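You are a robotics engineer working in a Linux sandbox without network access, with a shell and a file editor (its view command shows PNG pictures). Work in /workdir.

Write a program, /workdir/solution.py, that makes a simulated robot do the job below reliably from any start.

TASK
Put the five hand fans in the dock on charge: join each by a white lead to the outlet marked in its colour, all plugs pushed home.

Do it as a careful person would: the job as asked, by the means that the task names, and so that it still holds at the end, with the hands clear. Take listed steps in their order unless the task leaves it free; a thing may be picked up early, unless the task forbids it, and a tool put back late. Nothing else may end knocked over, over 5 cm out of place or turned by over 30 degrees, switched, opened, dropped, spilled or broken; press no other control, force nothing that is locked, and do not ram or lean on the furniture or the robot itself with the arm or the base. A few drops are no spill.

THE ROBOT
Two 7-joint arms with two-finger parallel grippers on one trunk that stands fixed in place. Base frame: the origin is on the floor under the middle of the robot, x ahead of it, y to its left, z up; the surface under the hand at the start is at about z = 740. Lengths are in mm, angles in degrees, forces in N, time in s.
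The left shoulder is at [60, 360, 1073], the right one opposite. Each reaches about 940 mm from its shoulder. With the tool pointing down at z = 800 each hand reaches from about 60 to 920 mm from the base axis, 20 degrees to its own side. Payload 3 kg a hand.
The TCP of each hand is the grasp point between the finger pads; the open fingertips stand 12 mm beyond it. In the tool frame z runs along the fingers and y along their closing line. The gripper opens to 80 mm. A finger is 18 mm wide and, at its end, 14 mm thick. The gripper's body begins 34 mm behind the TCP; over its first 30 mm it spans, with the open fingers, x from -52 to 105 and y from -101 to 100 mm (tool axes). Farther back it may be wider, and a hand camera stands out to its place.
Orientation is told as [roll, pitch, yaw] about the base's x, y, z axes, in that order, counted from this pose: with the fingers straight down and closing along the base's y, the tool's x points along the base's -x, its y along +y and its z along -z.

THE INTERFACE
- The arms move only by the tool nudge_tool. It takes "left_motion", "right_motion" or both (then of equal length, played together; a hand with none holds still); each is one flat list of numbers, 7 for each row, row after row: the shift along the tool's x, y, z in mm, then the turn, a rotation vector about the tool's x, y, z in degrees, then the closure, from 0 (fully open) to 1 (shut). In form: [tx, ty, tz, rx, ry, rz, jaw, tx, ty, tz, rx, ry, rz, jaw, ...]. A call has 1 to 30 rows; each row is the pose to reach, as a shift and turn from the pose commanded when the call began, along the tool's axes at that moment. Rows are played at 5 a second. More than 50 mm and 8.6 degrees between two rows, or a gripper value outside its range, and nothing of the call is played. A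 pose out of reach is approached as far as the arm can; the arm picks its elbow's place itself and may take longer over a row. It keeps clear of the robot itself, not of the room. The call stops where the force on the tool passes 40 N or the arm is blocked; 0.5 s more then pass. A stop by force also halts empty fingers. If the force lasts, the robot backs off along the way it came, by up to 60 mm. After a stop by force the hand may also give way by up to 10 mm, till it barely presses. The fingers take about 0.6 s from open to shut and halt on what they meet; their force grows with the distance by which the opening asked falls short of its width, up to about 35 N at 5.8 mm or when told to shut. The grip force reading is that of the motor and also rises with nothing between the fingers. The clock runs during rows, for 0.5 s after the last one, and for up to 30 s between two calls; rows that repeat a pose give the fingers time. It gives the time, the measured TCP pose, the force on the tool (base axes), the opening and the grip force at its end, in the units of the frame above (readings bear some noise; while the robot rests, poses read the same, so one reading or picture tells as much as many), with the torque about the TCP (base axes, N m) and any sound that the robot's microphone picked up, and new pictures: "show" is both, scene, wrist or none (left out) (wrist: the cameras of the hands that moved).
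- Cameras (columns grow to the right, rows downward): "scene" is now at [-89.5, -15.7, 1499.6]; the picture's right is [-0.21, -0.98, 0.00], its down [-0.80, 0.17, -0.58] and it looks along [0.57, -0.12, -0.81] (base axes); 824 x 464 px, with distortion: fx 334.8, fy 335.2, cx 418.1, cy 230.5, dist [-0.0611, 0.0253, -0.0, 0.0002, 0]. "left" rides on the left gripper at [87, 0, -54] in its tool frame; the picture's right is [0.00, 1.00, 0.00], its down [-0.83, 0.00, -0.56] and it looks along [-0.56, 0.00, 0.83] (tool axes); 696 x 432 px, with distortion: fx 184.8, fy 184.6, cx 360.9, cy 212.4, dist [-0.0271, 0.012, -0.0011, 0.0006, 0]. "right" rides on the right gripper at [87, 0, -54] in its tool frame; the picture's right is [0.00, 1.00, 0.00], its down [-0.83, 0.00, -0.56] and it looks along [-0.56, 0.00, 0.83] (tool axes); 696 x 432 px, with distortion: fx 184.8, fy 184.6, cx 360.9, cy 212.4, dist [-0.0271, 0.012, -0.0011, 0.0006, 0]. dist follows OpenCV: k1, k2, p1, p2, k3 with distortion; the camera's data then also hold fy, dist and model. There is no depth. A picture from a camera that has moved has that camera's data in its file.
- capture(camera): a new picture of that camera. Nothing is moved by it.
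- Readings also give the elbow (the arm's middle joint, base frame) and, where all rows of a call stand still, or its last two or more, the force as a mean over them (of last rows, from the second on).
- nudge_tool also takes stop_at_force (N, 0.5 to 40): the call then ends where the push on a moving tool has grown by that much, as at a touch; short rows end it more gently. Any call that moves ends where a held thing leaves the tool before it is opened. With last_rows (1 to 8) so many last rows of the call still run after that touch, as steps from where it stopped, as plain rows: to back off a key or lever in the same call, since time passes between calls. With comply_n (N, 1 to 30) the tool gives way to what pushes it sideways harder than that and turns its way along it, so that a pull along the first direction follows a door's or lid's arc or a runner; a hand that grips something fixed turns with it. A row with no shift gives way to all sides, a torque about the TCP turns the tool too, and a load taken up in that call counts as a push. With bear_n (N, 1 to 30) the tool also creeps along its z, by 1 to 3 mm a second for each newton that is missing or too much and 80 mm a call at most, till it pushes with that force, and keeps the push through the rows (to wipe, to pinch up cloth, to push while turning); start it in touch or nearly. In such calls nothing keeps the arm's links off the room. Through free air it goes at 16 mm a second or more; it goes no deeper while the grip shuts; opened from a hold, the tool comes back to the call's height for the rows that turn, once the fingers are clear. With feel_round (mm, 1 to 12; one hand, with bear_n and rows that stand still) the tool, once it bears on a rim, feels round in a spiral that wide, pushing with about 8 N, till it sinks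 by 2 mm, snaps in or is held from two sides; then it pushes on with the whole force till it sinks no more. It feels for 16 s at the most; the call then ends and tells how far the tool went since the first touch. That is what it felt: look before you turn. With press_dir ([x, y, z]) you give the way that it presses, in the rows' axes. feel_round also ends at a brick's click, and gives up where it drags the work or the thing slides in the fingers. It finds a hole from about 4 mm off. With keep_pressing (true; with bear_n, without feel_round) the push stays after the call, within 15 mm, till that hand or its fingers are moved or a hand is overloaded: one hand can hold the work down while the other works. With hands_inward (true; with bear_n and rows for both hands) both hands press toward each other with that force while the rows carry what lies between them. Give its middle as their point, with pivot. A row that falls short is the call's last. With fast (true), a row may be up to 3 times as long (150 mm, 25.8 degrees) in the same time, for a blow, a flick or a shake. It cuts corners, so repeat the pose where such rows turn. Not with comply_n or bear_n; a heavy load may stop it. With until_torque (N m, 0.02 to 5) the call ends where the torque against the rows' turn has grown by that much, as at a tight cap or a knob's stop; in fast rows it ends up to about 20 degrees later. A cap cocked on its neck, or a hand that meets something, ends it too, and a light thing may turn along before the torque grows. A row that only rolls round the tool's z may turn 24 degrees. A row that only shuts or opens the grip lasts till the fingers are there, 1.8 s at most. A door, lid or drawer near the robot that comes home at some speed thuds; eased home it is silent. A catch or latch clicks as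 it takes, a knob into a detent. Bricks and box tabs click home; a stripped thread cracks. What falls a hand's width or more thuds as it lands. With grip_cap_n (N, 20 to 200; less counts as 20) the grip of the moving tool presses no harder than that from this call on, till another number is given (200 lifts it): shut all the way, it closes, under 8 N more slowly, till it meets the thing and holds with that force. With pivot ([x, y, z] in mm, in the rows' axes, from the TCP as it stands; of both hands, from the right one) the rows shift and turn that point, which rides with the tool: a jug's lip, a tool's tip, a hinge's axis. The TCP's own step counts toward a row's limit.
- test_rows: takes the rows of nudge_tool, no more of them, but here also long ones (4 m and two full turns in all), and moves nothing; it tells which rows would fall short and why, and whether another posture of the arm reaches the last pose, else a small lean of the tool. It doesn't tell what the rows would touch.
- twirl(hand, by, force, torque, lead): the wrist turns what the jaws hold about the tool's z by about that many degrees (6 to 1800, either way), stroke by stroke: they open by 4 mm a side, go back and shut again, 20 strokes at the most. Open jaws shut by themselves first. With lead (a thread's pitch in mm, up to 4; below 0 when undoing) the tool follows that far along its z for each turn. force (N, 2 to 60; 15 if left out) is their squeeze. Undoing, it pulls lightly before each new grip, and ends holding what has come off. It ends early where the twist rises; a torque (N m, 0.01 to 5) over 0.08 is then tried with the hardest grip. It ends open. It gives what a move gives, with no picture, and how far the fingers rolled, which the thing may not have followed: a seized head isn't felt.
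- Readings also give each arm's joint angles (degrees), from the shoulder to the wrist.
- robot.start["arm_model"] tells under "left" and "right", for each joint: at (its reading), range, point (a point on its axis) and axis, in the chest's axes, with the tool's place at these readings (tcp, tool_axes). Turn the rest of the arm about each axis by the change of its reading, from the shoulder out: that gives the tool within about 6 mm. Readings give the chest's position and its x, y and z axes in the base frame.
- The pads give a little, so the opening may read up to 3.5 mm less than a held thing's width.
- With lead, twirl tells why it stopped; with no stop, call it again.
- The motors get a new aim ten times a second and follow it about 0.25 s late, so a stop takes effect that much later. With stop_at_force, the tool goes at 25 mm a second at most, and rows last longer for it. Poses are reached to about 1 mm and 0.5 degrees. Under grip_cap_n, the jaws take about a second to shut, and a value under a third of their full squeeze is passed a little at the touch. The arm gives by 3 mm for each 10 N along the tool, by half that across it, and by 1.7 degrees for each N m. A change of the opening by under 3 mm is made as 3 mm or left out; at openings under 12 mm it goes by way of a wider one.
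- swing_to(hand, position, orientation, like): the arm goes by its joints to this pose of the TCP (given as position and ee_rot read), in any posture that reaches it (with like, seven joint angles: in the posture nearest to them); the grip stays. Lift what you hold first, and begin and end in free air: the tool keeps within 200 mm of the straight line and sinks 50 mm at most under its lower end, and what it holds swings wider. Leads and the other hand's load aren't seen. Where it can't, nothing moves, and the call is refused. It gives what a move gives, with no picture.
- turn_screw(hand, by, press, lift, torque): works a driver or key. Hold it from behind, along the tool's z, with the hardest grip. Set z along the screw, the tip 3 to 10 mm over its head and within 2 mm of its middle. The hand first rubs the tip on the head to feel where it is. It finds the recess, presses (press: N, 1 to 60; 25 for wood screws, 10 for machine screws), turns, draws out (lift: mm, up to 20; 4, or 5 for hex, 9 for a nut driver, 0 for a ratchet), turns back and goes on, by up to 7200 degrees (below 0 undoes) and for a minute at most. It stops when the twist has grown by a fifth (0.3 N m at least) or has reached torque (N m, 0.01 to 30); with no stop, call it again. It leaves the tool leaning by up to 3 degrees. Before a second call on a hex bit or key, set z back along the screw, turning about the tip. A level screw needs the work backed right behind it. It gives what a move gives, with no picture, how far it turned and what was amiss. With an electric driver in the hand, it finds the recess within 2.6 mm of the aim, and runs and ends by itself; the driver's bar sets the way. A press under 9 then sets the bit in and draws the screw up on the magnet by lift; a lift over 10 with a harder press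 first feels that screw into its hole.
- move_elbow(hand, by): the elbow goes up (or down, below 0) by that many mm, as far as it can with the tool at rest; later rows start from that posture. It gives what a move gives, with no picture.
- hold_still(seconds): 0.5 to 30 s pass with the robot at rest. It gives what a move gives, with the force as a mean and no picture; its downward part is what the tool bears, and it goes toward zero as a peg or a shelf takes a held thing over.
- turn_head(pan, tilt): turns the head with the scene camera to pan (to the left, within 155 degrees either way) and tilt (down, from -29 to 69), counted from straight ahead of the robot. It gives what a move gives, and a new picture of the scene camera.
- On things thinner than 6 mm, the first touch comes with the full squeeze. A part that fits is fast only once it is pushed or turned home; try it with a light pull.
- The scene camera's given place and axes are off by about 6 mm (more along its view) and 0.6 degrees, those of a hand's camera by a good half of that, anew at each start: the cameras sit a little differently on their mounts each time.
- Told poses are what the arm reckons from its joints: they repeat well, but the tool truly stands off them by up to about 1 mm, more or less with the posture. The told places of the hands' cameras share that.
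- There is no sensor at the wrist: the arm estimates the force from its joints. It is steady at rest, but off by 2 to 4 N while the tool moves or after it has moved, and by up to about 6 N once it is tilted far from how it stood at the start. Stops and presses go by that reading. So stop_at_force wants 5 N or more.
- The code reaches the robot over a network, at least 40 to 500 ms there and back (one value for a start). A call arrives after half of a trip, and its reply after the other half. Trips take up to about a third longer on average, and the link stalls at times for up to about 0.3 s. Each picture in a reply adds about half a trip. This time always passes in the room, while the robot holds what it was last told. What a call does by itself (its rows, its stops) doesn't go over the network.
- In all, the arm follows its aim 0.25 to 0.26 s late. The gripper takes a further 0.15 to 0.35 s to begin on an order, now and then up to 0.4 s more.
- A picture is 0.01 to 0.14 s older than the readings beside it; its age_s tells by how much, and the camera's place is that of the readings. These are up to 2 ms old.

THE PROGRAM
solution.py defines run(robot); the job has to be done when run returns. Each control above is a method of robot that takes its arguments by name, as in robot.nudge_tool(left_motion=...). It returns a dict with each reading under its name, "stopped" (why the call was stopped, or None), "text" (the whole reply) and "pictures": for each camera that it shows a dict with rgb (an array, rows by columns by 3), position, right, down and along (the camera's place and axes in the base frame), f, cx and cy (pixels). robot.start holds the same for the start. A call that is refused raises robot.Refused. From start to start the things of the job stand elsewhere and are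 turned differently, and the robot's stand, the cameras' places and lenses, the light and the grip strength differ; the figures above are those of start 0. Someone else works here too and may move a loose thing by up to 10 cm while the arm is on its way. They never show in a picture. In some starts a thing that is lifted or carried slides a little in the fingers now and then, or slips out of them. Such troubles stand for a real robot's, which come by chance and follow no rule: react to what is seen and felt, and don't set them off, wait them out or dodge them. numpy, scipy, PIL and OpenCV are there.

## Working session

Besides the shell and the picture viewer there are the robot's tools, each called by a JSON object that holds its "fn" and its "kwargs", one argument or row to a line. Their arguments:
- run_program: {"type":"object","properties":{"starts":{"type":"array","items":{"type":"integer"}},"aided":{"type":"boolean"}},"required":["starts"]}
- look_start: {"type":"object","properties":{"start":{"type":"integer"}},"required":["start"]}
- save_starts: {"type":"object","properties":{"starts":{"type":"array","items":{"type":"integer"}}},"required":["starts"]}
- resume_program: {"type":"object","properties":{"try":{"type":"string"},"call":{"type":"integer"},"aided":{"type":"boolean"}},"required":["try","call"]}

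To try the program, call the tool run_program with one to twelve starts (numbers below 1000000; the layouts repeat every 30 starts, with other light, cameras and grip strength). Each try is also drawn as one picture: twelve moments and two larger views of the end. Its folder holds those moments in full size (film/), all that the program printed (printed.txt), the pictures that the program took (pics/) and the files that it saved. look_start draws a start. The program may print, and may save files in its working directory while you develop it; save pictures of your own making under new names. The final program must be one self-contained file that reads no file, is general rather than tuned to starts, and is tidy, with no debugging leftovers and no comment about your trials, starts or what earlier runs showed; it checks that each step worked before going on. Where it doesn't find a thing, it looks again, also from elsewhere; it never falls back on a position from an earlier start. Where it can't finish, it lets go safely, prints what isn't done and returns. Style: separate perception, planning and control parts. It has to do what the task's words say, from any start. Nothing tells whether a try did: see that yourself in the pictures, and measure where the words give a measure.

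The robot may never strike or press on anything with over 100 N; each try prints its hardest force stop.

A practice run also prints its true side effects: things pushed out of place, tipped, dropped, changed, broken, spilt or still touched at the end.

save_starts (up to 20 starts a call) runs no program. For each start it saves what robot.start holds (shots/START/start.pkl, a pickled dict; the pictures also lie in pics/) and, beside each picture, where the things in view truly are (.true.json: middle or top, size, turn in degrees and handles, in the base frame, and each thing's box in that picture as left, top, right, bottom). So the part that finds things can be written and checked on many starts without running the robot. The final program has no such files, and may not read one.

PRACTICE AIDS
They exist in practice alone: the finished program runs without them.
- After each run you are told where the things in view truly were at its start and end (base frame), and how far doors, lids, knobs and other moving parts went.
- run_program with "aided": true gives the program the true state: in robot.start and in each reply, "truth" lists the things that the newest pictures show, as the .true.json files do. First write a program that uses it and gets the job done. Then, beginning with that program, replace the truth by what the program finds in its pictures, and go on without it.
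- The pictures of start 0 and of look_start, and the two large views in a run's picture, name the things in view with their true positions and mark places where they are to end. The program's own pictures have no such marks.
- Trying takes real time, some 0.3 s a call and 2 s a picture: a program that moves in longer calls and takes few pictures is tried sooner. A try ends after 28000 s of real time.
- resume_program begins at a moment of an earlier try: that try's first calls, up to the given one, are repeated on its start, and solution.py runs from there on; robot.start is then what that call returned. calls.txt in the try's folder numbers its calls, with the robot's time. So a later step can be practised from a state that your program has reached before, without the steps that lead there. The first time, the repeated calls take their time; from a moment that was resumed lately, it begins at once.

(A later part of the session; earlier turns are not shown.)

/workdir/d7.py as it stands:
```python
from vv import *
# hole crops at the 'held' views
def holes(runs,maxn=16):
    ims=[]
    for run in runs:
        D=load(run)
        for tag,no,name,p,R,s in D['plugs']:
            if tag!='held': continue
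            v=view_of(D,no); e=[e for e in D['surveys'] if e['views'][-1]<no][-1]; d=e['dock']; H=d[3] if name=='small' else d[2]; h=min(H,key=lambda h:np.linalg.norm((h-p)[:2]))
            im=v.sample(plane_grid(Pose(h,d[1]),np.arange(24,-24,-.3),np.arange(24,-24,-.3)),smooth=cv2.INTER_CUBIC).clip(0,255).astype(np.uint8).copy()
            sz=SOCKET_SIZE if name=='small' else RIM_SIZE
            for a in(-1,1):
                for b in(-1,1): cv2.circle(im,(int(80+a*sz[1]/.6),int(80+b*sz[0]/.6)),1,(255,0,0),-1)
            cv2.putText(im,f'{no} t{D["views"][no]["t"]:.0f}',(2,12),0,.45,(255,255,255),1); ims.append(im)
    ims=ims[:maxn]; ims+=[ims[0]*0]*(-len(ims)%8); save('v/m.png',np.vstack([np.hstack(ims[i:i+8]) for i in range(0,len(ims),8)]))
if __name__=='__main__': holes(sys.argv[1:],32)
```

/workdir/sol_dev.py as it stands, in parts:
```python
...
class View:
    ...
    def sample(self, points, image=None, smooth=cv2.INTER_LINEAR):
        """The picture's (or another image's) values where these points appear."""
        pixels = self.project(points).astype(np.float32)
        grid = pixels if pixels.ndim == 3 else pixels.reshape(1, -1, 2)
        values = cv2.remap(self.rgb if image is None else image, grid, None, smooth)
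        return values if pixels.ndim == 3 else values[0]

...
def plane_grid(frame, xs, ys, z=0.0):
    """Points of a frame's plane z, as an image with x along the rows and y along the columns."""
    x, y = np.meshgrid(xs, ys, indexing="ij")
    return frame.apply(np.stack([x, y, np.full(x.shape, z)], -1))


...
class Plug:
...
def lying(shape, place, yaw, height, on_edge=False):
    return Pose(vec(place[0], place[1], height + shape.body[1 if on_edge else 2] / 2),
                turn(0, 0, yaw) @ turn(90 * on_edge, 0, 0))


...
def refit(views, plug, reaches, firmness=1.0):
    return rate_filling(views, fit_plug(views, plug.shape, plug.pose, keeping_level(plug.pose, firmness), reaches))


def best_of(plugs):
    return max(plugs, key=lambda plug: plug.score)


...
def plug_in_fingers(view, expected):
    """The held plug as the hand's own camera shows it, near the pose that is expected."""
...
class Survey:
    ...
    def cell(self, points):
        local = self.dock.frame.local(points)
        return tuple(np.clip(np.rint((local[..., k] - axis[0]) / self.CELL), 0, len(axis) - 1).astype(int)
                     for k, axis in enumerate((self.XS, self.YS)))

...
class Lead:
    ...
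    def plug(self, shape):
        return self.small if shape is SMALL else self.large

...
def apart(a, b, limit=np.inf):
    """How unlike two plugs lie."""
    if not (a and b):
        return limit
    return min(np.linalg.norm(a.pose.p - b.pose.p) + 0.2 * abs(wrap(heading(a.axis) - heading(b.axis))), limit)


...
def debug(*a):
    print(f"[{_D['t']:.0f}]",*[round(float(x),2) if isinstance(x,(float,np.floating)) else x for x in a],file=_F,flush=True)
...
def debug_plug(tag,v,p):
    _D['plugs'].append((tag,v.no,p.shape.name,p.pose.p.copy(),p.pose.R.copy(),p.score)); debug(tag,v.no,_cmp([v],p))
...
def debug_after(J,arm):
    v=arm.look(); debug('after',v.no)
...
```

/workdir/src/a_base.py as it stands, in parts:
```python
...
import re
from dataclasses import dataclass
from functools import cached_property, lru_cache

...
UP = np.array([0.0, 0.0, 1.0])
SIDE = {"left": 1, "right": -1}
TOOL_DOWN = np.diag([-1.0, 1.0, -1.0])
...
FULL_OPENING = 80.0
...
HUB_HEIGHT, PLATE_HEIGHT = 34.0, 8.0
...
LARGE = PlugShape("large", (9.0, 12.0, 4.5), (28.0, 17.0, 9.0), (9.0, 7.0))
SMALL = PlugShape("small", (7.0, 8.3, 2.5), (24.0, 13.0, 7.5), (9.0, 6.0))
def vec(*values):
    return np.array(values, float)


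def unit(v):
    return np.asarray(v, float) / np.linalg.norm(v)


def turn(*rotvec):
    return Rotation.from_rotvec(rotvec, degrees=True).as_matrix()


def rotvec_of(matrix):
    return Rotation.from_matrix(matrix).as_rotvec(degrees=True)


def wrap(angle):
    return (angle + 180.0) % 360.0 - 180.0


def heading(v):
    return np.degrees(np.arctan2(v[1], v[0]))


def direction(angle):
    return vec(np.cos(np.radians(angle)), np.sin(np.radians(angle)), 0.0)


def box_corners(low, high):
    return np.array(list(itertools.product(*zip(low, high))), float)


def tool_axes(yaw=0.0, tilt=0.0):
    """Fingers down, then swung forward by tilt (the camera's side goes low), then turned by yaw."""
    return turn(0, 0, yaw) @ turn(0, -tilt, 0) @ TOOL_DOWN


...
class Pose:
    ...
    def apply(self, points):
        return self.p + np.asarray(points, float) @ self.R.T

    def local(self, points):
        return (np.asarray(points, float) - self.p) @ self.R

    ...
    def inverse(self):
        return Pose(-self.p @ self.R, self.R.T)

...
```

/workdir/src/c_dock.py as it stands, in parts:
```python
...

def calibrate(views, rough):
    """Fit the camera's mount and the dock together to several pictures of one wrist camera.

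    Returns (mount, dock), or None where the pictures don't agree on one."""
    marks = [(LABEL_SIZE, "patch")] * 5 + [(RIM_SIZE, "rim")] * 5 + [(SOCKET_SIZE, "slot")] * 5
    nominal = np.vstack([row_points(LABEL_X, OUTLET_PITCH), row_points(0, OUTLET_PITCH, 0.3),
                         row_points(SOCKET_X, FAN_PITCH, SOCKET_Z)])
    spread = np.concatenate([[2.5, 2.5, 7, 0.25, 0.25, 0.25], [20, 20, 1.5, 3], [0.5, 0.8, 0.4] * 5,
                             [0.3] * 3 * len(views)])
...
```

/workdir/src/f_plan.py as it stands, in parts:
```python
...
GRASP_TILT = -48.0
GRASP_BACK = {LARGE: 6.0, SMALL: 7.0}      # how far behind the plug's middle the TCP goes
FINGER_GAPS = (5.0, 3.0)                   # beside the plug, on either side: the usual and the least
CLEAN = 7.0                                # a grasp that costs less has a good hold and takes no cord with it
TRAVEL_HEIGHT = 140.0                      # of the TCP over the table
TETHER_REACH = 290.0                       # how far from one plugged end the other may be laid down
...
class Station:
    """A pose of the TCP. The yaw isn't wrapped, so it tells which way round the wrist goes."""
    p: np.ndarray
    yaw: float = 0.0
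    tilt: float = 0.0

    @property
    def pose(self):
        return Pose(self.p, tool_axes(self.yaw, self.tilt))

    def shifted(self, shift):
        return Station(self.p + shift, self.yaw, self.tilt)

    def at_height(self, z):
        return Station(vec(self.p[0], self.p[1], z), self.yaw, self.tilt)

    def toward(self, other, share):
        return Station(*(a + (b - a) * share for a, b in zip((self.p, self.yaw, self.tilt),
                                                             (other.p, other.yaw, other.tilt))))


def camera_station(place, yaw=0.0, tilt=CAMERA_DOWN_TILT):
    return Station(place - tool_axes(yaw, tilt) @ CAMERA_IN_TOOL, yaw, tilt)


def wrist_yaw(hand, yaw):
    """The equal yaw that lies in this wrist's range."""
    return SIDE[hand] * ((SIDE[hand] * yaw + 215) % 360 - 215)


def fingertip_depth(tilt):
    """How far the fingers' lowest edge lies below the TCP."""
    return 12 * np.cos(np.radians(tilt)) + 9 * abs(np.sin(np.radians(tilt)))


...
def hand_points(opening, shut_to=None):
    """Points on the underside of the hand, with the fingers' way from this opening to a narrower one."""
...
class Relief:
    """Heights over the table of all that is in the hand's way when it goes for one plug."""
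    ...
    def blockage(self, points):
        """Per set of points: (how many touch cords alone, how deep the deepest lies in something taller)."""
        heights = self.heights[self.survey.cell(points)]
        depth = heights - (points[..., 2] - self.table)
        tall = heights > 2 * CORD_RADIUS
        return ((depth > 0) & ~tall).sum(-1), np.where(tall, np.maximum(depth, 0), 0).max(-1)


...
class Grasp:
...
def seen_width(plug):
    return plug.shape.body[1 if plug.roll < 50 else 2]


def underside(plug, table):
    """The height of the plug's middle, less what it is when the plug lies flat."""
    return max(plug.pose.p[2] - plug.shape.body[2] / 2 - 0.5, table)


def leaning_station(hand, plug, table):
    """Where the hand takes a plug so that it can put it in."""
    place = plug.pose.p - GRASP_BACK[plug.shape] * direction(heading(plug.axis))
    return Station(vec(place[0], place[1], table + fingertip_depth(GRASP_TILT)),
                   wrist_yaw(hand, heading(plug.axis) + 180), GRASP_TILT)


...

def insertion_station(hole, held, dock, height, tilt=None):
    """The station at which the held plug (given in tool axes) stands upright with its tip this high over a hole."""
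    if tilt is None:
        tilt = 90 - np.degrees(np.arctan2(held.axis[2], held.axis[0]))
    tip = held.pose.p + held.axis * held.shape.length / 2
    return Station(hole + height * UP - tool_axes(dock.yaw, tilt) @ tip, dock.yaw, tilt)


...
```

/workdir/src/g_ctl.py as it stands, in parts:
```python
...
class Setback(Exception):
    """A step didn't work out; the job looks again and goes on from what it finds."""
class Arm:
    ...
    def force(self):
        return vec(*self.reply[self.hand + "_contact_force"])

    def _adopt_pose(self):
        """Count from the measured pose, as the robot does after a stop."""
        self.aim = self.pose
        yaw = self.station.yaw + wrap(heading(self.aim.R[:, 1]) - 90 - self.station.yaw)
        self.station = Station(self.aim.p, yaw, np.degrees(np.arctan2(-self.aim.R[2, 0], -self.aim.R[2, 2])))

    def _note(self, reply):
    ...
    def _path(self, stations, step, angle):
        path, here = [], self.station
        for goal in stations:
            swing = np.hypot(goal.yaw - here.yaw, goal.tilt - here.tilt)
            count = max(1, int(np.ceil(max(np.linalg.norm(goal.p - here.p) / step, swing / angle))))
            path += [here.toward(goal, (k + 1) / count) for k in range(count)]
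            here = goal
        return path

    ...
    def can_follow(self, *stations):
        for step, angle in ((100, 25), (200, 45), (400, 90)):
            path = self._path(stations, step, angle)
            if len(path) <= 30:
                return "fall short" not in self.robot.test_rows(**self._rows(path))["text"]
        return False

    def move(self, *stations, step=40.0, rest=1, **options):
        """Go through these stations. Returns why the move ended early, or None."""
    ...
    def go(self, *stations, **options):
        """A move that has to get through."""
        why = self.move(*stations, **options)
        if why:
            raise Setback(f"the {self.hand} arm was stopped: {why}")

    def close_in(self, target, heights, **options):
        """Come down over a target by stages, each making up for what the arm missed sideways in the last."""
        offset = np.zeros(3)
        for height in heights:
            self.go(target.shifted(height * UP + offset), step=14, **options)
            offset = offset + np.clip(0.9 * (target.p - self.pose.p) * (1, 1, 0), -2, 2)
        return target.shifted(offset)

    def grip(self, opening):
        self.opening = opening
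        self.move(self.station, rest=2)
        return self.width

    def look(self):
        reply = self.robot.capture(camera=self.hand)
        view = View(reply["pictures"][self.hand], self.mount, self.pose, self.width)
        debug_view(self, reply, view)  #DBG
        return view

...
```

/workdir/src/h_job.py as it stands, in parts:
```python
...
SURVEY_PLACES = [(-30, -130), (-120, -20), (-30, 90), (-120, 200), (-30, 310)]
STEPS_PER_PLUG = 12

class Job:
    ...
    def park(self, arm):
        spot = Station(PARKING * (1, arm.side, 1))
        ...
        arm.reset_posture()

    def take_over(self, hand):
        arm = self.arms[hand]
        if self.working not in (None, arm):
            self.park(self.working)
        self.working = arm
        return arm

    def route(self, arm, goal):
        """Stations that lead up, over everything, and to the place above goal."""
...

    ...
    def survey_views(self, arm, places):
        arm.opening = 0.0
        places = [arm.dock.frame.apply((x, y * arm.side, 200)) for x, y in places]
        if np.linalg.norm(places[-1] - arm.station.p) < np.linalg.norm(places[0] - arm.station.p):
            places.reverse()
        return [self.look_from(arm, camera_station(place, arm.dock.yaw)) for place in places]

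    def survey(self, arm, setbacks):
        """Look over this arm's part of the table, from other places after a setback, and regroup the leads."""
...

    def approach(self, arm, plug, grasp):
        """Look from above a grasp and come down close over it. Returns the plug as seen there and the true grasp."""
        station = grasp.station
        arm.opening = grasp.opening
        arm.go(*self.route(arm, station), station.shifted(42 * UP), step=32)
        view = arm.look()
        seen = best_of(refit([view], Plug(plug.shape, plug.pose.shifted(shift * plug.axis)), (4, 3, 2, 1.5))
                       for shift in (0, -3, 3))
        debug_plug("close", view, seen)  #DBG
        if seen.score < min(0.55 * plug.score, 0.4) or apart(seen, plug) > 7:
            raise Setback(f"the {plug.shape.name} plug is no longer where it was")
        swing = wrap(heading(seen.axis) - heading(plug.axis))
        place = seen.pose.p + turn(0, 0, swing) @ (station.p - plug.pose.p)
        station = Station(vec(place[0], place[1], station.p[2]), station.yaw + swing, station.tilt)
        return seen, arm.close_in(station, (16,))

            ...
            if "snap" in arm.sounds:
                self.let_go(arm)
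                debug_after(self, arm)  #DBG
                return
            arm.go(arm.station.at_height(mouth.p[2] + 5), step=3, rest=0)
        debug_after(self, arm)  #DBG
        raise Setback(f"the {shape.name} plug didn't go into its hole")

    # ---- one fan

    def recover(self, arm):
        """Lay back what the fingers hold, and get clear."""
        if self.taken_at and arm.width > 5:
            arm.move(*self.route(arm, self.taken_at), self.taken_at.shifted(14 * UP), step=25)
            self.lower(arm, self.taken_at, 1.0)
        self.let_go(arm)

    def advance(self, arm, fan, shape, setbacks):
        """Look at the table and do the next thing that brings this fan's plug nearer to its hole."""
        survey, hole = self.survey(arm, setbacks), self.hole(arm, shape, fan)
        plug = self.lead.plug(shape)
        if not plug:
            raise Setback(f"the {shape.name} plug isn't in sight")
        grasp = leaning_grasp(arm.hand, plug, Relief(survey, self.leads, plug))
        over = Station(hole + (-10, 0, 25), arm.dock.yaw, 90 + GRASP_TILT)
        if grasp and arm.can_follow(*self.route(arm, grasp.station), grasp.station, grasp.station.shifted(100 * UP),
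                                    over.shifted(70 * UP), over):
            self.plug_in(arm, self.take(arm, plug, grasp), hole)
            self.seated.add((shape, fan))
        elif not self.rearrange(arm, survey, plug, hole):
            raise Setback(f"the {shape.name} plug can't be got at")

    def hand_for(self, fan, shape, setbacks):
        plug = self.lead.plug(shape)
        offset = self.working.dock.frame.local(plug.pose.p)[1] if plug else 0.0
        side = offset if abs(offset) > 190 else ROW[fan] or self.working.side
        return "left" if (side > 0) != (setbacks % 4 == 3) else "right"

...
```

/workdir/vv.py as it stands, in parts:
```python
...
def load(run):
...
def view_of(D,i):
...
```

```bash
cd /workdir
python3 - <<'E'
s=open('src/a_base.py').read()
s=s.replace('''def tool_axes(yaw=0.0, tilt=0.0):
    """Fingers down, then swung forward by tilt (the camera's side goes low), then turned by yaw."""
    return turn(0, 0, yaw) @ turn(0, -tilt, 0) @ TOOL_DOWN''','''def tool_axes(yaw=0.0, tilt=0.0, roll=0.0):
    """Fingers down, then swung forward by tilt (the camera's side goes low), sideways by roll, and turned by yaw."""
    return Rotation.from_euler("yxz", (-tilt, roll, yaw), degrees=True).as_matrix() @ TOOL_DOWN''')
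s=s.replace("import dataclass\n","import dataclass, replace\n")
open('src/a_base.py','w').write(s)

s=open('src/c_dock.py').read()
s=s.replace('''def calibrate(''','''def find_middle(view, frame, xs, half_width):
    """The y, in this frame, about which the picture of a strip of its plane is most nearly its own mirror image."""
    step, reach = 0.25, 12
    n = int(half_width / step)
    patch = view.sample(plane_grid(frame, np.arange(*xs, 0.5), np.arange(-n - reach, n + reach + 1) * step))
    misfit = []
    for k in range(2 * reach + 1):
        slope = np.gradient(cv2.GaussianBlur(patch[:, k:k + 2 * n + 1], (0, 0), 1.5), axis=1)
        misfit.append((slope * slope[:, ::-1]).sum())
    return (np.argmin(misfit) - reach) * step


def calibrate(''')
open('src/c_dock.py','w').write(s)

s=open('src/f_plan.py').read()
a=s.index('    p: np.ndarray\n    yaw'); b=s.index('def camera_station')
s=s[:a]+'''    p: np.ndarray
    yaw: float = 0.0
    tilt: float = 0.0
    roll: float = 0.0

    @property
    def angles(self):
        return vec(self.yaw, self.tilt, self.roll)

    @property
    def pose(self):
        return Pose(self.p, tool_axes(*self.angles))

    def shifted(self, shift):
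        return replace(self, p=self.p + shift)

    def at_height(self, z):
        return replace(self, p=vec(self.p[0], self.p[1], z))

    def toward(self, other, share):
        return Station(self.p + share * (other.p - self.p), *(self.angles + share * (other.angles - self.angles)))

    def following(self, before, after):
        """This station, moved over the table as a plug is from one pose to another."""
        swing = wrap(heading(after.R[:, 0]) - heading(before.R[:, 0]))
        return Station(after.p + turn(0, 0, swing) @ (self.p - before.p), self.yaw + swing, self.tilt).at_height(self.p[2])


'''+s[b:]
a=s.index('def underside'); b=s.index('def insertion_station')
s=s[:a]+'''def leaning_station(hand, plug, table, askew=0.0):
    """Where the hand takes a plug so that it can put it in. The fingers straighten a plug that lies askew."""
    yaw = heading(plug.axis) + 180 + askew
    place = plug.pose.p + GRASP_BACK[plug.shape] * direction(yaw)
    return Station(vec(place[0], place[1], table + fingertip_depth(GRASP_TILT)), wrist_yaw(hand, yaw), GRASP_TILT)


def leaning_grasp(hand, plug, relief):
    """The leaning grasp, if the plug lies flat on bare table and the hand has room; else None."""
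    width = plug.shape.body[1]
    bed = lying(plug.shape, plug.pose.p, heading(plug.axis), relief.table - 3).apply(
        [(x, side * (width / 2 + y), 0) for x in range(-16, 23, 3) for y in (2, 4, 6) for side in (1, -1)])
    if plug.roll > 15 or abs(plug.pitch) > 6 or plug.lowest > relief.table + 2.5 or relief.blockage(bed)[0] > 2:
        return None
    for askew, gap in ((0, 5), (0, 3), (8, 5), (-8, 5)):
        station = leaning_station(hand, plug, relief.table, askew)
        cords, depth = relief.blockage(station.pose.apply(hand_points(width + 2 * gap, width)))
        if cords < 3 and depth == 0 and -130 < SIDE[hand] * station.yaw < 125:
            return Grasp(station, width + 2 * gap)
    return None


def faces_tip(station, plug):
    """Whether the camera is on the side of the plug's tip, as in the leaning grasp."""
    return direction(station.yaw) @ plug.axis < 0


def upright_grasps(hand, plug, relief, leans=(0, -15, 15)):
    """Grasps from above that have room, best first. Those that touch no cord cost less than CLEAN."""
    grasps, width = [], seen_width(plug)
    for along, rise, flip, lean, gap in itertools.product((0, -5, 5, -10, 10), (1.2, 4.3), (180, 0), leans, (5, 3)):
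        place = plug.pose.p + along * plug.axis
        height = max(relief.table, place[2] - plug.shape.body[2] / 2 - 2) + rise + fingertip_depth(lean)
        station = Station(vec(place[0], place[1], height), wrist_yaw(hand, heading(plug.axis) + flip), lean)
        cords, depth = relief.blockage(station.pose.apply(hand_points(width + 2 * gap, width)))
        if depth == 0:
            cost = min(cords, 12) + 0.1 * cords + 0.15 * abs(along) + 2.5 * (rise - 1.2) + 0.08 * abs(lean)
            grasps.append(Grasp(station, width + 2 * gap, cost + 0.5 * (5 - gap)))
    return sorted(grasps, key=lambda grasp: grasp.cost + CLEAN / 2 * (not faces_tip(grasp.station, plug)))


def leaning_over(start, goal, table):
    """Stations by which the fingers, on both sides of a plug, go from an upright grasp to the leaning one."""
    stations = [start.toward(replace(goal, yaw=start.yaw), share) for share in np.linspace(0, 1, 8)[1:]]
    return [station.at_height(table + fingertip_depth(station.tilt) + 1.5) for station in stations]


def scrapes(hand, plug, relief):
    """Strokes of a fingertip's edge across a plug, best first: (station, shift).

    They draw a flat plug out to where it can be grasped, and tip over one that stands on its edge."""
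    on_edge, width = plug.roll > 50, seen_width(plug)
    top, options = 2 * plug.pose.p[2] - plug.lowest, []
    track = [(x, y, 0) for x in np.linspace(-0.4, 0.45, 10) * plug.shape.length for y in np.linspace(0, 1, 10)]
    for yaw, length in itertools.product(heading(plug.axis) + vec(90, -90), (14, 22, 30)):
        shift, cost = -length * direction(yaw), 0.1 * length
        swept = vec(*plug.pose.p[:2], relief.table + 1) + np.array(track) @ [
            direction(heading(plug.axis)), shift * (1 + (width / 2 + 3) / length), UP]
        cords, depth = relief.blockage(swept)
        if not on_edge:
            grasps = [upright_grasps(hand, Plug(plug.shape, plug.pose.shifted(shift * (1 + error / length))), relief,
                                     (0,)) for error in (-3, 1)]
            cost += np.mean([min([grasp.cost for grasp in some], default=np.inf) for some in grasps])
        if depth > 0 or cost > CLEAN + 3:
            continue
        for tilt, beyond, along in itertools.product((10, 0) if on_edge else (30, 24, 18), (2.0, 0.5, -1.0), (0, 7, -7)):
            edge = plug.pose.p + (width / 2 + beyond) * direction(yaw) + along * plug.axis
            edge[2] = top - (5.0 if on_edge else 3.2)
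            start = Station(edge - tool_axes(yaw, tilt) @ (9, 0, 12), wrist_yaw(hand, yaw), tilt)
            hull = start.pose.apply(hand_points(3.0)) + np.linspace(0, 1, 4)[:, None, None] * shift
            if relief.blockage(hull.reshape(-1, 3))[1] == 0:
                options.append((cost + 0.3 * cords - 1.5 * beyond + 0.15 * abs(along) - 0.05 * tilt
                                + 0.01 * abs(start.yaw), start, shift))
    return [option[1:] for option in sorted(options, key=lambda option: option[0])]


def resting_places(hand, plug, lead, relief, edge, hole, avoid=None):
    """Poses, best first, in which a plug could be laid on bare table with room for the hand to lean over."""
    dock, shape, tether = relief.survey.dock, plug.shape, lead.socket
    anchor = tether if lead.cord is None else lead.cord[len(lead.cord) // 2]
    anchor = plug.tail - 150 * plug.axis if anchor is None else anchor
    spots = plane_grid(dock.frame, np.arange(edge + 26, 60, 10.0), np.arange(-450, 451, 15.0), -HUB_HEIGHT)
    spots = spots.reshape(-1, 3)
    spots = spots[relief.survey.known[relief.survey.cell(spots)] & (SIDE[hand] * spots[:, 1] > -190)]
    if tether is not None:
        spots = spots[np.linalg.norm(spots - tether, axis=1) < TETHER_REACH]
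    if avoid is not None:
        spots = spots[np.linalg.norm(spots - avoid, axis=1) > 85]
    bed = plane_grid(Pose(vec(0, 0, 0.5), np.eye(3)), np.arange(-30, 30, 3.5), np.arange(-30, 31, 3.5)).reshape(-1, 3)
    hull, options = hand_points(shape.body[1] + 12) * (1, 1.02, 1), []
    for yaw in SIDE[hand] * np.arange(-105, 106, 15):
        model = Plug(shape, lying(shape, (0, 0), yaw + 180, 0))
        leaning = leaning_station(hand, model, 0).shifted(-3 * model.axis)
        points = np.vstack([bed @ model.pose.R.T, leaning.pose.apply(hull),
                            Station(vec(0, 0, 13), yaw).pose.apply(hull)])
        cords, depth = relief.blockage(spots[:, None] + points[points[:, 2] < 90])
        trailing = anchor - (spots - 25 * model.axis)
        kink = abs(wrap(np.degrees(np.arctan2(trailing[:, 1], trailing[:, 0])) - yaw))
        shoulder = np.linalg.norm((spots - 130 * model.axis - (60, 360 * SIDE[hand], 0))[:, :2], axis=1)
        cost = (4 * np.minimum(cords, 10) + 0.5 * cords + 100 * (depth > 0) + 5 * depth
                + 0.1 * np.linalg.norm(spots - plug.pose.p, axis=1) + 0.08 * abs(wrap(yaw + 180 - heading(plug.axis)))
                + 0.3 * np.maximum(kink - 25, 0) + 0.04 * abs(yaw) + 0.2 * max(SIDE[hand] * yaw - 75, 0)
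                + 0.4 * np.maximum(abs(spots[:, 1] - hole[1]) - 250, 0)
                + 0.5 * np.maximum(shoulder - 630, 0) + 0.5 * np.maximum(300 - shoulder, 0))
        options += [(cost[i], lying(shape, spots[i], yaw + 180, relief.table)) for i in np.argsort(cost)[:2]]
    return [pose for _, pose in sorted(options, key=lambda option: option[0])]


'''+s[b:]
s=s.replace("FINGER_GAPS = (5.0, 3.0)                   # beside the plug, on either side: the usual and the least\n","")
open('src/f_plan.py','w').write(s)

s=open('src/g_ctl.py').read()
s=s.replace('''        yaw = self.station.yaw + wrap(heading(self.aim.R[:, 1]) - 90 - self.station.yaw)
        self.station = Station(self.aim.p, yaw, np.degrees(np.arctan2(-self.aim.R[2, 0], -self.aim.R[2, 2])))
''','''        pitch, roll, yaw = Rotation.from_matrix(self.aim.R @ TOOL_DOWN).as_euler("yxz", degrees=True)
        self.station = Station(self.aim.p, self.station.yaw + wrap(yaw - self.station.yaw), -pitch, roll)
''')
s=s.replace("swing = np.hypot(goal.yaw - here.yaw, goal.tilt - here.tilt)","swing = np.linalg.norm(goal.angles - here.angles)")
s=s.replace('''    def _adopt_pose''','''    @property
    def contorted(self):
        joints = self.reply[self.hand + "_joint angles"]
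        return abs(joints[2]) > 65 or abs(joints[0]) > 100

    def _adopt_pose''')
open('src/g_ctl.py','w').write(s)

s=open('src/h_job.py').read()
s=s.replace('''        if self.working not in (None, arm):
            self.park(self.working)
''','''        if self.working not in (None, arm):
            self.park(self.working)
        debug("joints", hand, vec(*arm.reply[hand + "_joint angles"]).round())  #DBG
        if arm.contorted:
            self.park(arm)
''')
s=s.replace('''        places = [arm.dock.frame.apply((x, y * arm.side, 200)) for x, y in places]
''','''        farthest = -SURVEY_REACH - arm.side * arm.dock.frame.p[1]
        places = [arm.dock.frame.apply((x, max(y, farthest) * arm.side, 200)) for x, y in places]
''').replace("STEPS_PER_PLUG = 12","SURVEY_REACH = 130.0        # how far past the robot's middle a hand's camera goes\nSTEPS_PER_PLUG = 10")
a=s.index('    def approach('); b=s.index('    # ---- one fan')
s=s[:a]+'''    def look_again(self, arm, plug, shifts=(0, -3, 3), limit=7.0):
        """The plug as the hand's camera shows it from close by; it has to be about where it was."""
        view = arm.look()
        seen = best_of(refit([view], Plug(plug.shape, plug.pose.shifted(shift * plug.axis)), (4, 3, 2, 1.5))
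                       for shift in shifts)
        debug_plug("close", view, seen)  #DBG
        if seen.score < min(0.55 * plug.score, 0.35) or apart(seen, plug) > limit:
            raise Setback(f"the {plug.shape.name} plug is no longer where it was")
        return seen

    def approach(self, arm, plug, station, opening):
        """Look from above a station and come down close over it. Returns the plug as seen there, and the station
        moved with it."""
        arm.opening = opening
        arm.go(*self.route(arm, station), station.shifted(45 * UP), step=32)
        seen = self.look_again(arm, plug)
        return seen, arm.close_in(station.following(plug.pose, seen.pose), (16,))

    def lower(self, arm, station, beyond=0.0):
        """Go down to a station, or a little beyond, till something is felt. Returns the height above the station."""
        arm.move(station.shifted(-beyond * UP), step=3, stop_at_force=6.0)
        debug("down", arm.pose.p[2] - station.p[2], arm.force)  #DBG
        return arm.pose.p[2] - station.p[2]

    def take(self, arm, plug, station):
        """From just above the leaning grasp, touch the table and shut. Returns the plug in tool axes."""
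        if self.lower(arm, station, 3.0) > 1.5:
            raise Setback("the hand met something above the table")
        width = arm.grip(0.0)
        debug("grip", width)  #DBG
        if abs(width - plug.shape.body[1] + 0.7) > 0.9:
            raise Setback(f"the fingers didn't shut cleanly on the {plug.shape.name} plug")
        self.taken_at = arm.station
        held = arm.pose.inverse() @ lying(plug.shape, plug.pose.p, arm.station.yaw + 180,
                                          arm.pose.p[2] - fingertip_depth(GRASP_TILT))
        return Plug(plug.shape, Pose(held.p * (1, 0, 1), TOOL_DOWN @ turn(0, GRASP_TILT, 0) @ turn(0, 0, 180)))

    def let_go(self, arm):
        """Open a little and draw the fingers back along themselves."""
        self.taken_at = None
        arm.grip(min(arm.width + 9, FULL_OPENING))
        arm.move(arm.station.shifted(-32 * arm.aim.R[:, 2] + 6 * UP), step=12, rest=0)

    def can_insert(self, arm, way, grasp, hole):
        """Whether the arm can go this way to a leaning grasp, and on from there to the hole."""
        over = Station(hole + (-10, 0, 25), arm.dock.yaw, 90 + GRASP_TILT)
        return arm.can_follow(*way, grasp, grasp.shifted(100 * UP), over.shifted(70 * UP), over)

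    def plan_carry(self, arm, survey, lead, plug, hole, limit, avoid):
        """The best grasp under this cost and a resting place, both in reach: (grasp, place, lift), or None."""
        grasps = [g for g in upright_grasps(arm.hand, plug, Relief(survey, self.leads, plug)) if g.cost < limit]
        if not grasps:
            return None
        relief = Relief(survey, self.leads, plug, with_own_cord=False)
        places = resting_places(arm.hand, plug, lead, relief, self.edge, hole, avoid)
        flipped = [g for g in grasps if faces_tip(g.station, plug) != faces_tip(grasps[0].station, plug)]
        for grasp, place in itertools.product(grasps[:1] + flipped[:1], places[:8]):
            start, end = grasp.station, grasp.station.following(plug.pose, place)
            leaning = leaning_station(arm.hand, Plug(plug.shape, place), relief.table)
            if faces_tip(start, plug) and abs(end.yaw - leaning.yaw) > 90:
                continue
            if arm.can_follow(*self.route(arm, start), start, end, leaning.shifted(40 * UP), leaning):
                hull = np.vstack([hand_points(grasp.opening), box_corners((-33, -9, 0), (33, 9, 14))])
                way = np.vstack([start.toward(end, share).pose.apply(hull) for share in np.linspace(0, 1, 16)])
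                return grasp, place, relief.blockage(way)[1] + 22
        return None

    def carry(self, arm, plug, grasp, place, lift):
        """Take a plug from above and set it down at its resting place, still in the fingers."""
        debug("carry", plug.shape.name, grasp.cost, grasp.station.p, grasp.station.angles, place.p, heading(-place.R[:, 0]))  #DBG
        seen, start = self.approach(arm, plug, grasp.station, grasp.opening)
        if self.lower(arm, start) > 4.0:
            raise Setback("the fingers met something above the table")
        if arm.grip(0.0) < 5:
            raise Setback(f"the fingers missed the {plug.shape.name} plug")
        debug("grip", arm.width)  #DBG
        self.taken_at = arm.station
        end = arm.station.following(seen.pose, place)
        end = end.at_height(max(end.p[2] + place.p[2] - seen.pose.p[2], arm.dock.table + fingertip_depth(end.tilt)))
        plug.pose = place
        arm.go(arm.station.shifted(lift * UP), end.shifted(lift * UP), end.shifted(10 * UP), step=22, rest=0)
        if arm.width < 5:
            raise Setback(f"the {plug.shape.name} plug slipped out of the fingers")
        self.lower(arm, end)
        self.taken_at = None

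    def regrasp(self, arm, plug):
        """Change from the upright to the leaning grasp, with the loosened fingers keeping the plug in line."""
        station = leaning_station(arm.hand, plug, arm.dock.table)
        arm.grip(plug.shape.body[1] + 4)
        arm.go(*leaning_over(arm.station, station, arm.dock.table), stop_at_force=12.0)
        seen = self.look_again(arm, plug, (0, -4, 4, -8, 8), 14.0)
        station = station.shifted((seen.pose.p - plug.pose.p) @ plug.axis * plug.axis)
        if apart(seen, plug) > 3:
            arm.go(station.shifted(2 * UP), step=3)
        return self.take(arm, seen, station)

    def scrape(self, arm, plug, relief):
        """Move a plug sideways with a fingertip, if there is a stroke that helps and is in reach."""
        for start, shift in scrapes(arm.hand, plug, relief)[:60:6]:
            if arm.can_follow(*self.route(arm, start), start, start.shifted(shift)):
                debug("scrape", plug.shape.name, start.p, start.angles, shift)  #DBG
                if self.lower(arm, self.approach(arm, plug, start, 0.0)[1]) > 5.0:
                    raise Setback("the fingers met something above the plug")
                arm.move(arm.station.shifted(shift), step=3, stop_at_force=12.0)
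                arm.move(arm.station.shifted(30 * UP - 0.2 * shift), step=12, rest=0)
                plug.pose = plug.pose.shifted(shift)
                return True
        return False

    def pick(self, arm, survey, plug, hole):
        """Get the plug into the leaning grasp and return it in tool axes; or, where that can't be done yet, move it
        or a plug that is in its way, and return None."""
        relief = Relief(survey, self.leads, plug)
        grasp = leaning_grasp(arm.hand, plug, relief)
        if grasp and self.can_insert(arm, self.route(arm, grasp.station), grasp.station, hole):
            return self.take(arm, *self.approach(arm, plug, grasp.station, grasp.opening))
        if plug.roll > 50 and self.scrape(arm, plug, relief):
            return None
        plan = self.plan_carry(arm, survey, self.lead, plug, hole, CLEAN, None)
        if not plan and (self.scrape(arm, plug, relief) or self.clear_away(arm, survey, plug, hole)):
            return None
        plan = plan or self.plan_carry(arm, survey, self.lead, plug, hole, np.inf, None)
        if not plan:
            raise Setback(f"the {plug.shape.name} plug can't be got at")
        self.carry(arm, plug, *plan)
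        station = leaning_station(arm.hand, plug, relief.table)
        flat = -2.0 < arm.width - plug.shape.body[1] < 1.2
        if flat and faces_tip(arm.station, plug) and self.can_insert(arm, [], station, hole):
            return self.regrasp(arm, plug)
        self.let_go(arm)
        return None

    def clear_away(self, arm, survey, plug, hole):
        """Carry off the nearest plug that crowds this one, if any can be taken."""
        others = [(np.linalg.norm(other.pose.p - plug.pose.p), lead, other) for lead in self.leads
                  for other in lead.plugs if other is not plug]
        for gap, lead, other in sorted(others, key=lambda entry: entry[0]):
            plan = gap < 65 and self.plan_carry(arm, survey, lead, other, hole, CLEAN, plug.pose.p)
            if plan:
                self.carry(arm, other, *plan)
                self.let_go(arm)
                return True
        return False

    # ---- plugging in

    def check_hold(self, arm, view, held):
        if arm.width < 5:
            raise Setback(f"the {held.shape.name} plug slipped out of the fingers")
        seen = plug_in_fingers(view, Plug(held.shape, arm.pose @ held.pose))
        debug_plug("held", view, seen)  #DBG
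        pose = arm.pose.inverse() @ seen.pose
        debug("held change", held.pose.local(pose.p), rotvec_of(held.pose.R.T @ pose.R), arm.width)  #DBG
        return Plug(held.shape, pose) if seen.score > 0.3 else held

    def check_hole(self, arm, view, shape, hole):
        """The hole, moved sideways to where the picture that shows the held plug has it."""
        frame = Pose(hole, arm.dock.frame.R)
        aside = find_middle(view, frame, (-22, 6), 20.0)
        debug("hole", aside)  #DBG
        return frame.apply((0, aside, 0)) if abs(aside) < 2.6 else hole

    def push(self, arm, target, mouth):
        """Push straight down from target, firmly. Returns how deep the tip then is."""
        arm.move(target.at_height(mouth.p[2] - 20), step=1.3, stop_at_force=max(PUSH_FORCE - max(arm.force[2], 0), 6))
        debug("push", arm.pose.p - mouth.p, arm.force, arm.sounds, arm.width)  #DBG
        return mouth.p[2] - arm.pose.p[2]

    def sweep(self, arm, mouth, side):
        """Brush a cord off the hole with the held plug's tip, coming from this side."""
        start, end = mouth.shifted(13 * side + 1.5 * UP), mouth.shifted(-6 * side + 1.5 * UP)
        arm.go(start.shifted(9 * UP), step=4)
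        debug("sweep", side)  #DBG
        if self.lower(arm, start) < 1.2:
            arm.move(end, step=2, stop_at_force=6.0)

    def plug_in(self, arm, held, hole):
        shape, dock = held.shape, arm.dock
        over = insertion_station(hole, held, dock, 80)
        arm.go(arm.station.shifted(25 * UP + 6 * unit(hole - arm.station.p)), step=10, rest=0)
        arm.go(arm.station.shifted(75 * UP + 20 * unit(hole - arm.station.p)), over, step=28, rest=2)
        view = arm.look()
        held, hole = self.check_hold(arm, view, held), self.check_hole(arm, view, shape, hole)
        mouth = insertion_station(hole, held, dock, 0, 90 + GRASP_TILT - (2.5 if shape is SMALL else 0))
        forward, left = dock.frame.R[:, 0], dock.frame.R[:, 1]
        misses, sides = list(SEARCH_PATTERN), [left, -left, -forward]
        arm.close_in(mouth, (22, 9))
        while misses:
            target = arm.close_in(mouth.shifted(dock.frame.R @ (*misses[0], 0)), (4, 2.5))
            arm.sounds.clear()
            debug("aim", misses[0], arm.pose.p - mouth.p)  #DBG
            depth = self.push(arm, target, mouth)
            for lean in (2, -4, 2):
                if depth > 2.5 and "snap" not in arm.sounds:
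                    depth = self.push(arm, arm.station.shifted(lean * forward), mouth)
            if "snap" in arm.sounds:
                if depth < shape.tip[0] - 1.5:
                    self.push(arm, arm.station, mouth)
                self.let_go(arm)
                debug_after(self, arm)  #DBG
                return
            arm.go(arm.station.at_height(max(arm.station.p[2], mouth.p[2]) + 4), step=3, rest=0)
            if depth < -2 and sides:
                self.sweep(arm, mouth, sides.pop(0))
            else:
                misses.pop(0)
        debug_after(self, arm)  #DBG
        raise Setback(f"the {shape.name} plug didn't go into its hole")

'''+s[b:]
a=s.index('        grasp = leaning_grasp(arm.hand, plug, Relief(survey, self.leads, plug))\n        over'); b=s.index('    def hand_for')
s=s[:a]+'''        held = self.pick(arm, survey, plug, hole)
        if held:
            self.plug_in(arm, held, hole)
            self.seated.add((shape, fan))

'''+s[b:]
s=s.replace("STEPS_PER_PLUG = 10","STEPS_PER_PLUG = 10\nPUSH_FORCE = 28.0\nSEARCH_PATTERN = [(0, 0), (1.4, 0), (-1.4, 0), (0, 1.4), (0, -1.4), (2.8, 0), (-2.8, 0)]")
open('src/h_job.py','w').write(s)
E
cat > d8.py <<'E'
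from vv import *
for run in sys.argv[1:]:
    D=load(run); o=[]
    for tag,no,name,p,R,s in D['plugs']:
        if tag!='held': continue
        v=view_of(D,no); e=[e for e in D['surveys'] if e['views'][-1]<no][-1]; d=e['dock']; H=d[3] if name=='small' else d[2]; h=min(H,key=lambda h:np.linalg.norm((h-p)[:2]))
        o.append(f"{no}{name[0]}:{find_middle(v,Pose(h,d[1]),(-22,6),20.):.2f}")
    print(*o)
m=Plug(LARGE,lying(LARGE,(0,0),200,0)); st=leaning_station('left',m,0); print((st.pose.inverse()@m.pose).R, TOOL_DOWN @ turn(0, GRASP_TILT, 0) @ turn(0, 0, 180), tool_axes(30,20)-turn(0,0,30)@turn(0,-20,0)@TOOL_DOWN, Station(vec(0,0,0),0,30).pose.apply([(9,0,12),(-9,0,12)]))
E
python3 d8.py 021_start1 021_start7
```

```text
30s:0.50 50l:1.25 148s:-0.25 198l:0.00 212s:0.50 226l:1.25 234s:0.25 242s:0.00 279s:1.00 293l:-0.25
66s:0.00 116s:-0.25 131l:0.00 161s:0.00 241s:-0.50 255s:-0.25
[[ 0.67 -0.    0.74]
 [-0.   -1.    0.  ]
 [ 0.74 -0.   -0.67]] [[ 0.67  0.    0.74]
 [ 0.   -1.    0.  ]
 [ 0.74  0.   -0.67]] [[0. 0. 0.]
 [0. 0. 0.]
 [0. 0. 0.]] [[ -1.79   0.   -14.89]
 [ 13.79   0.    -5.89]]
```

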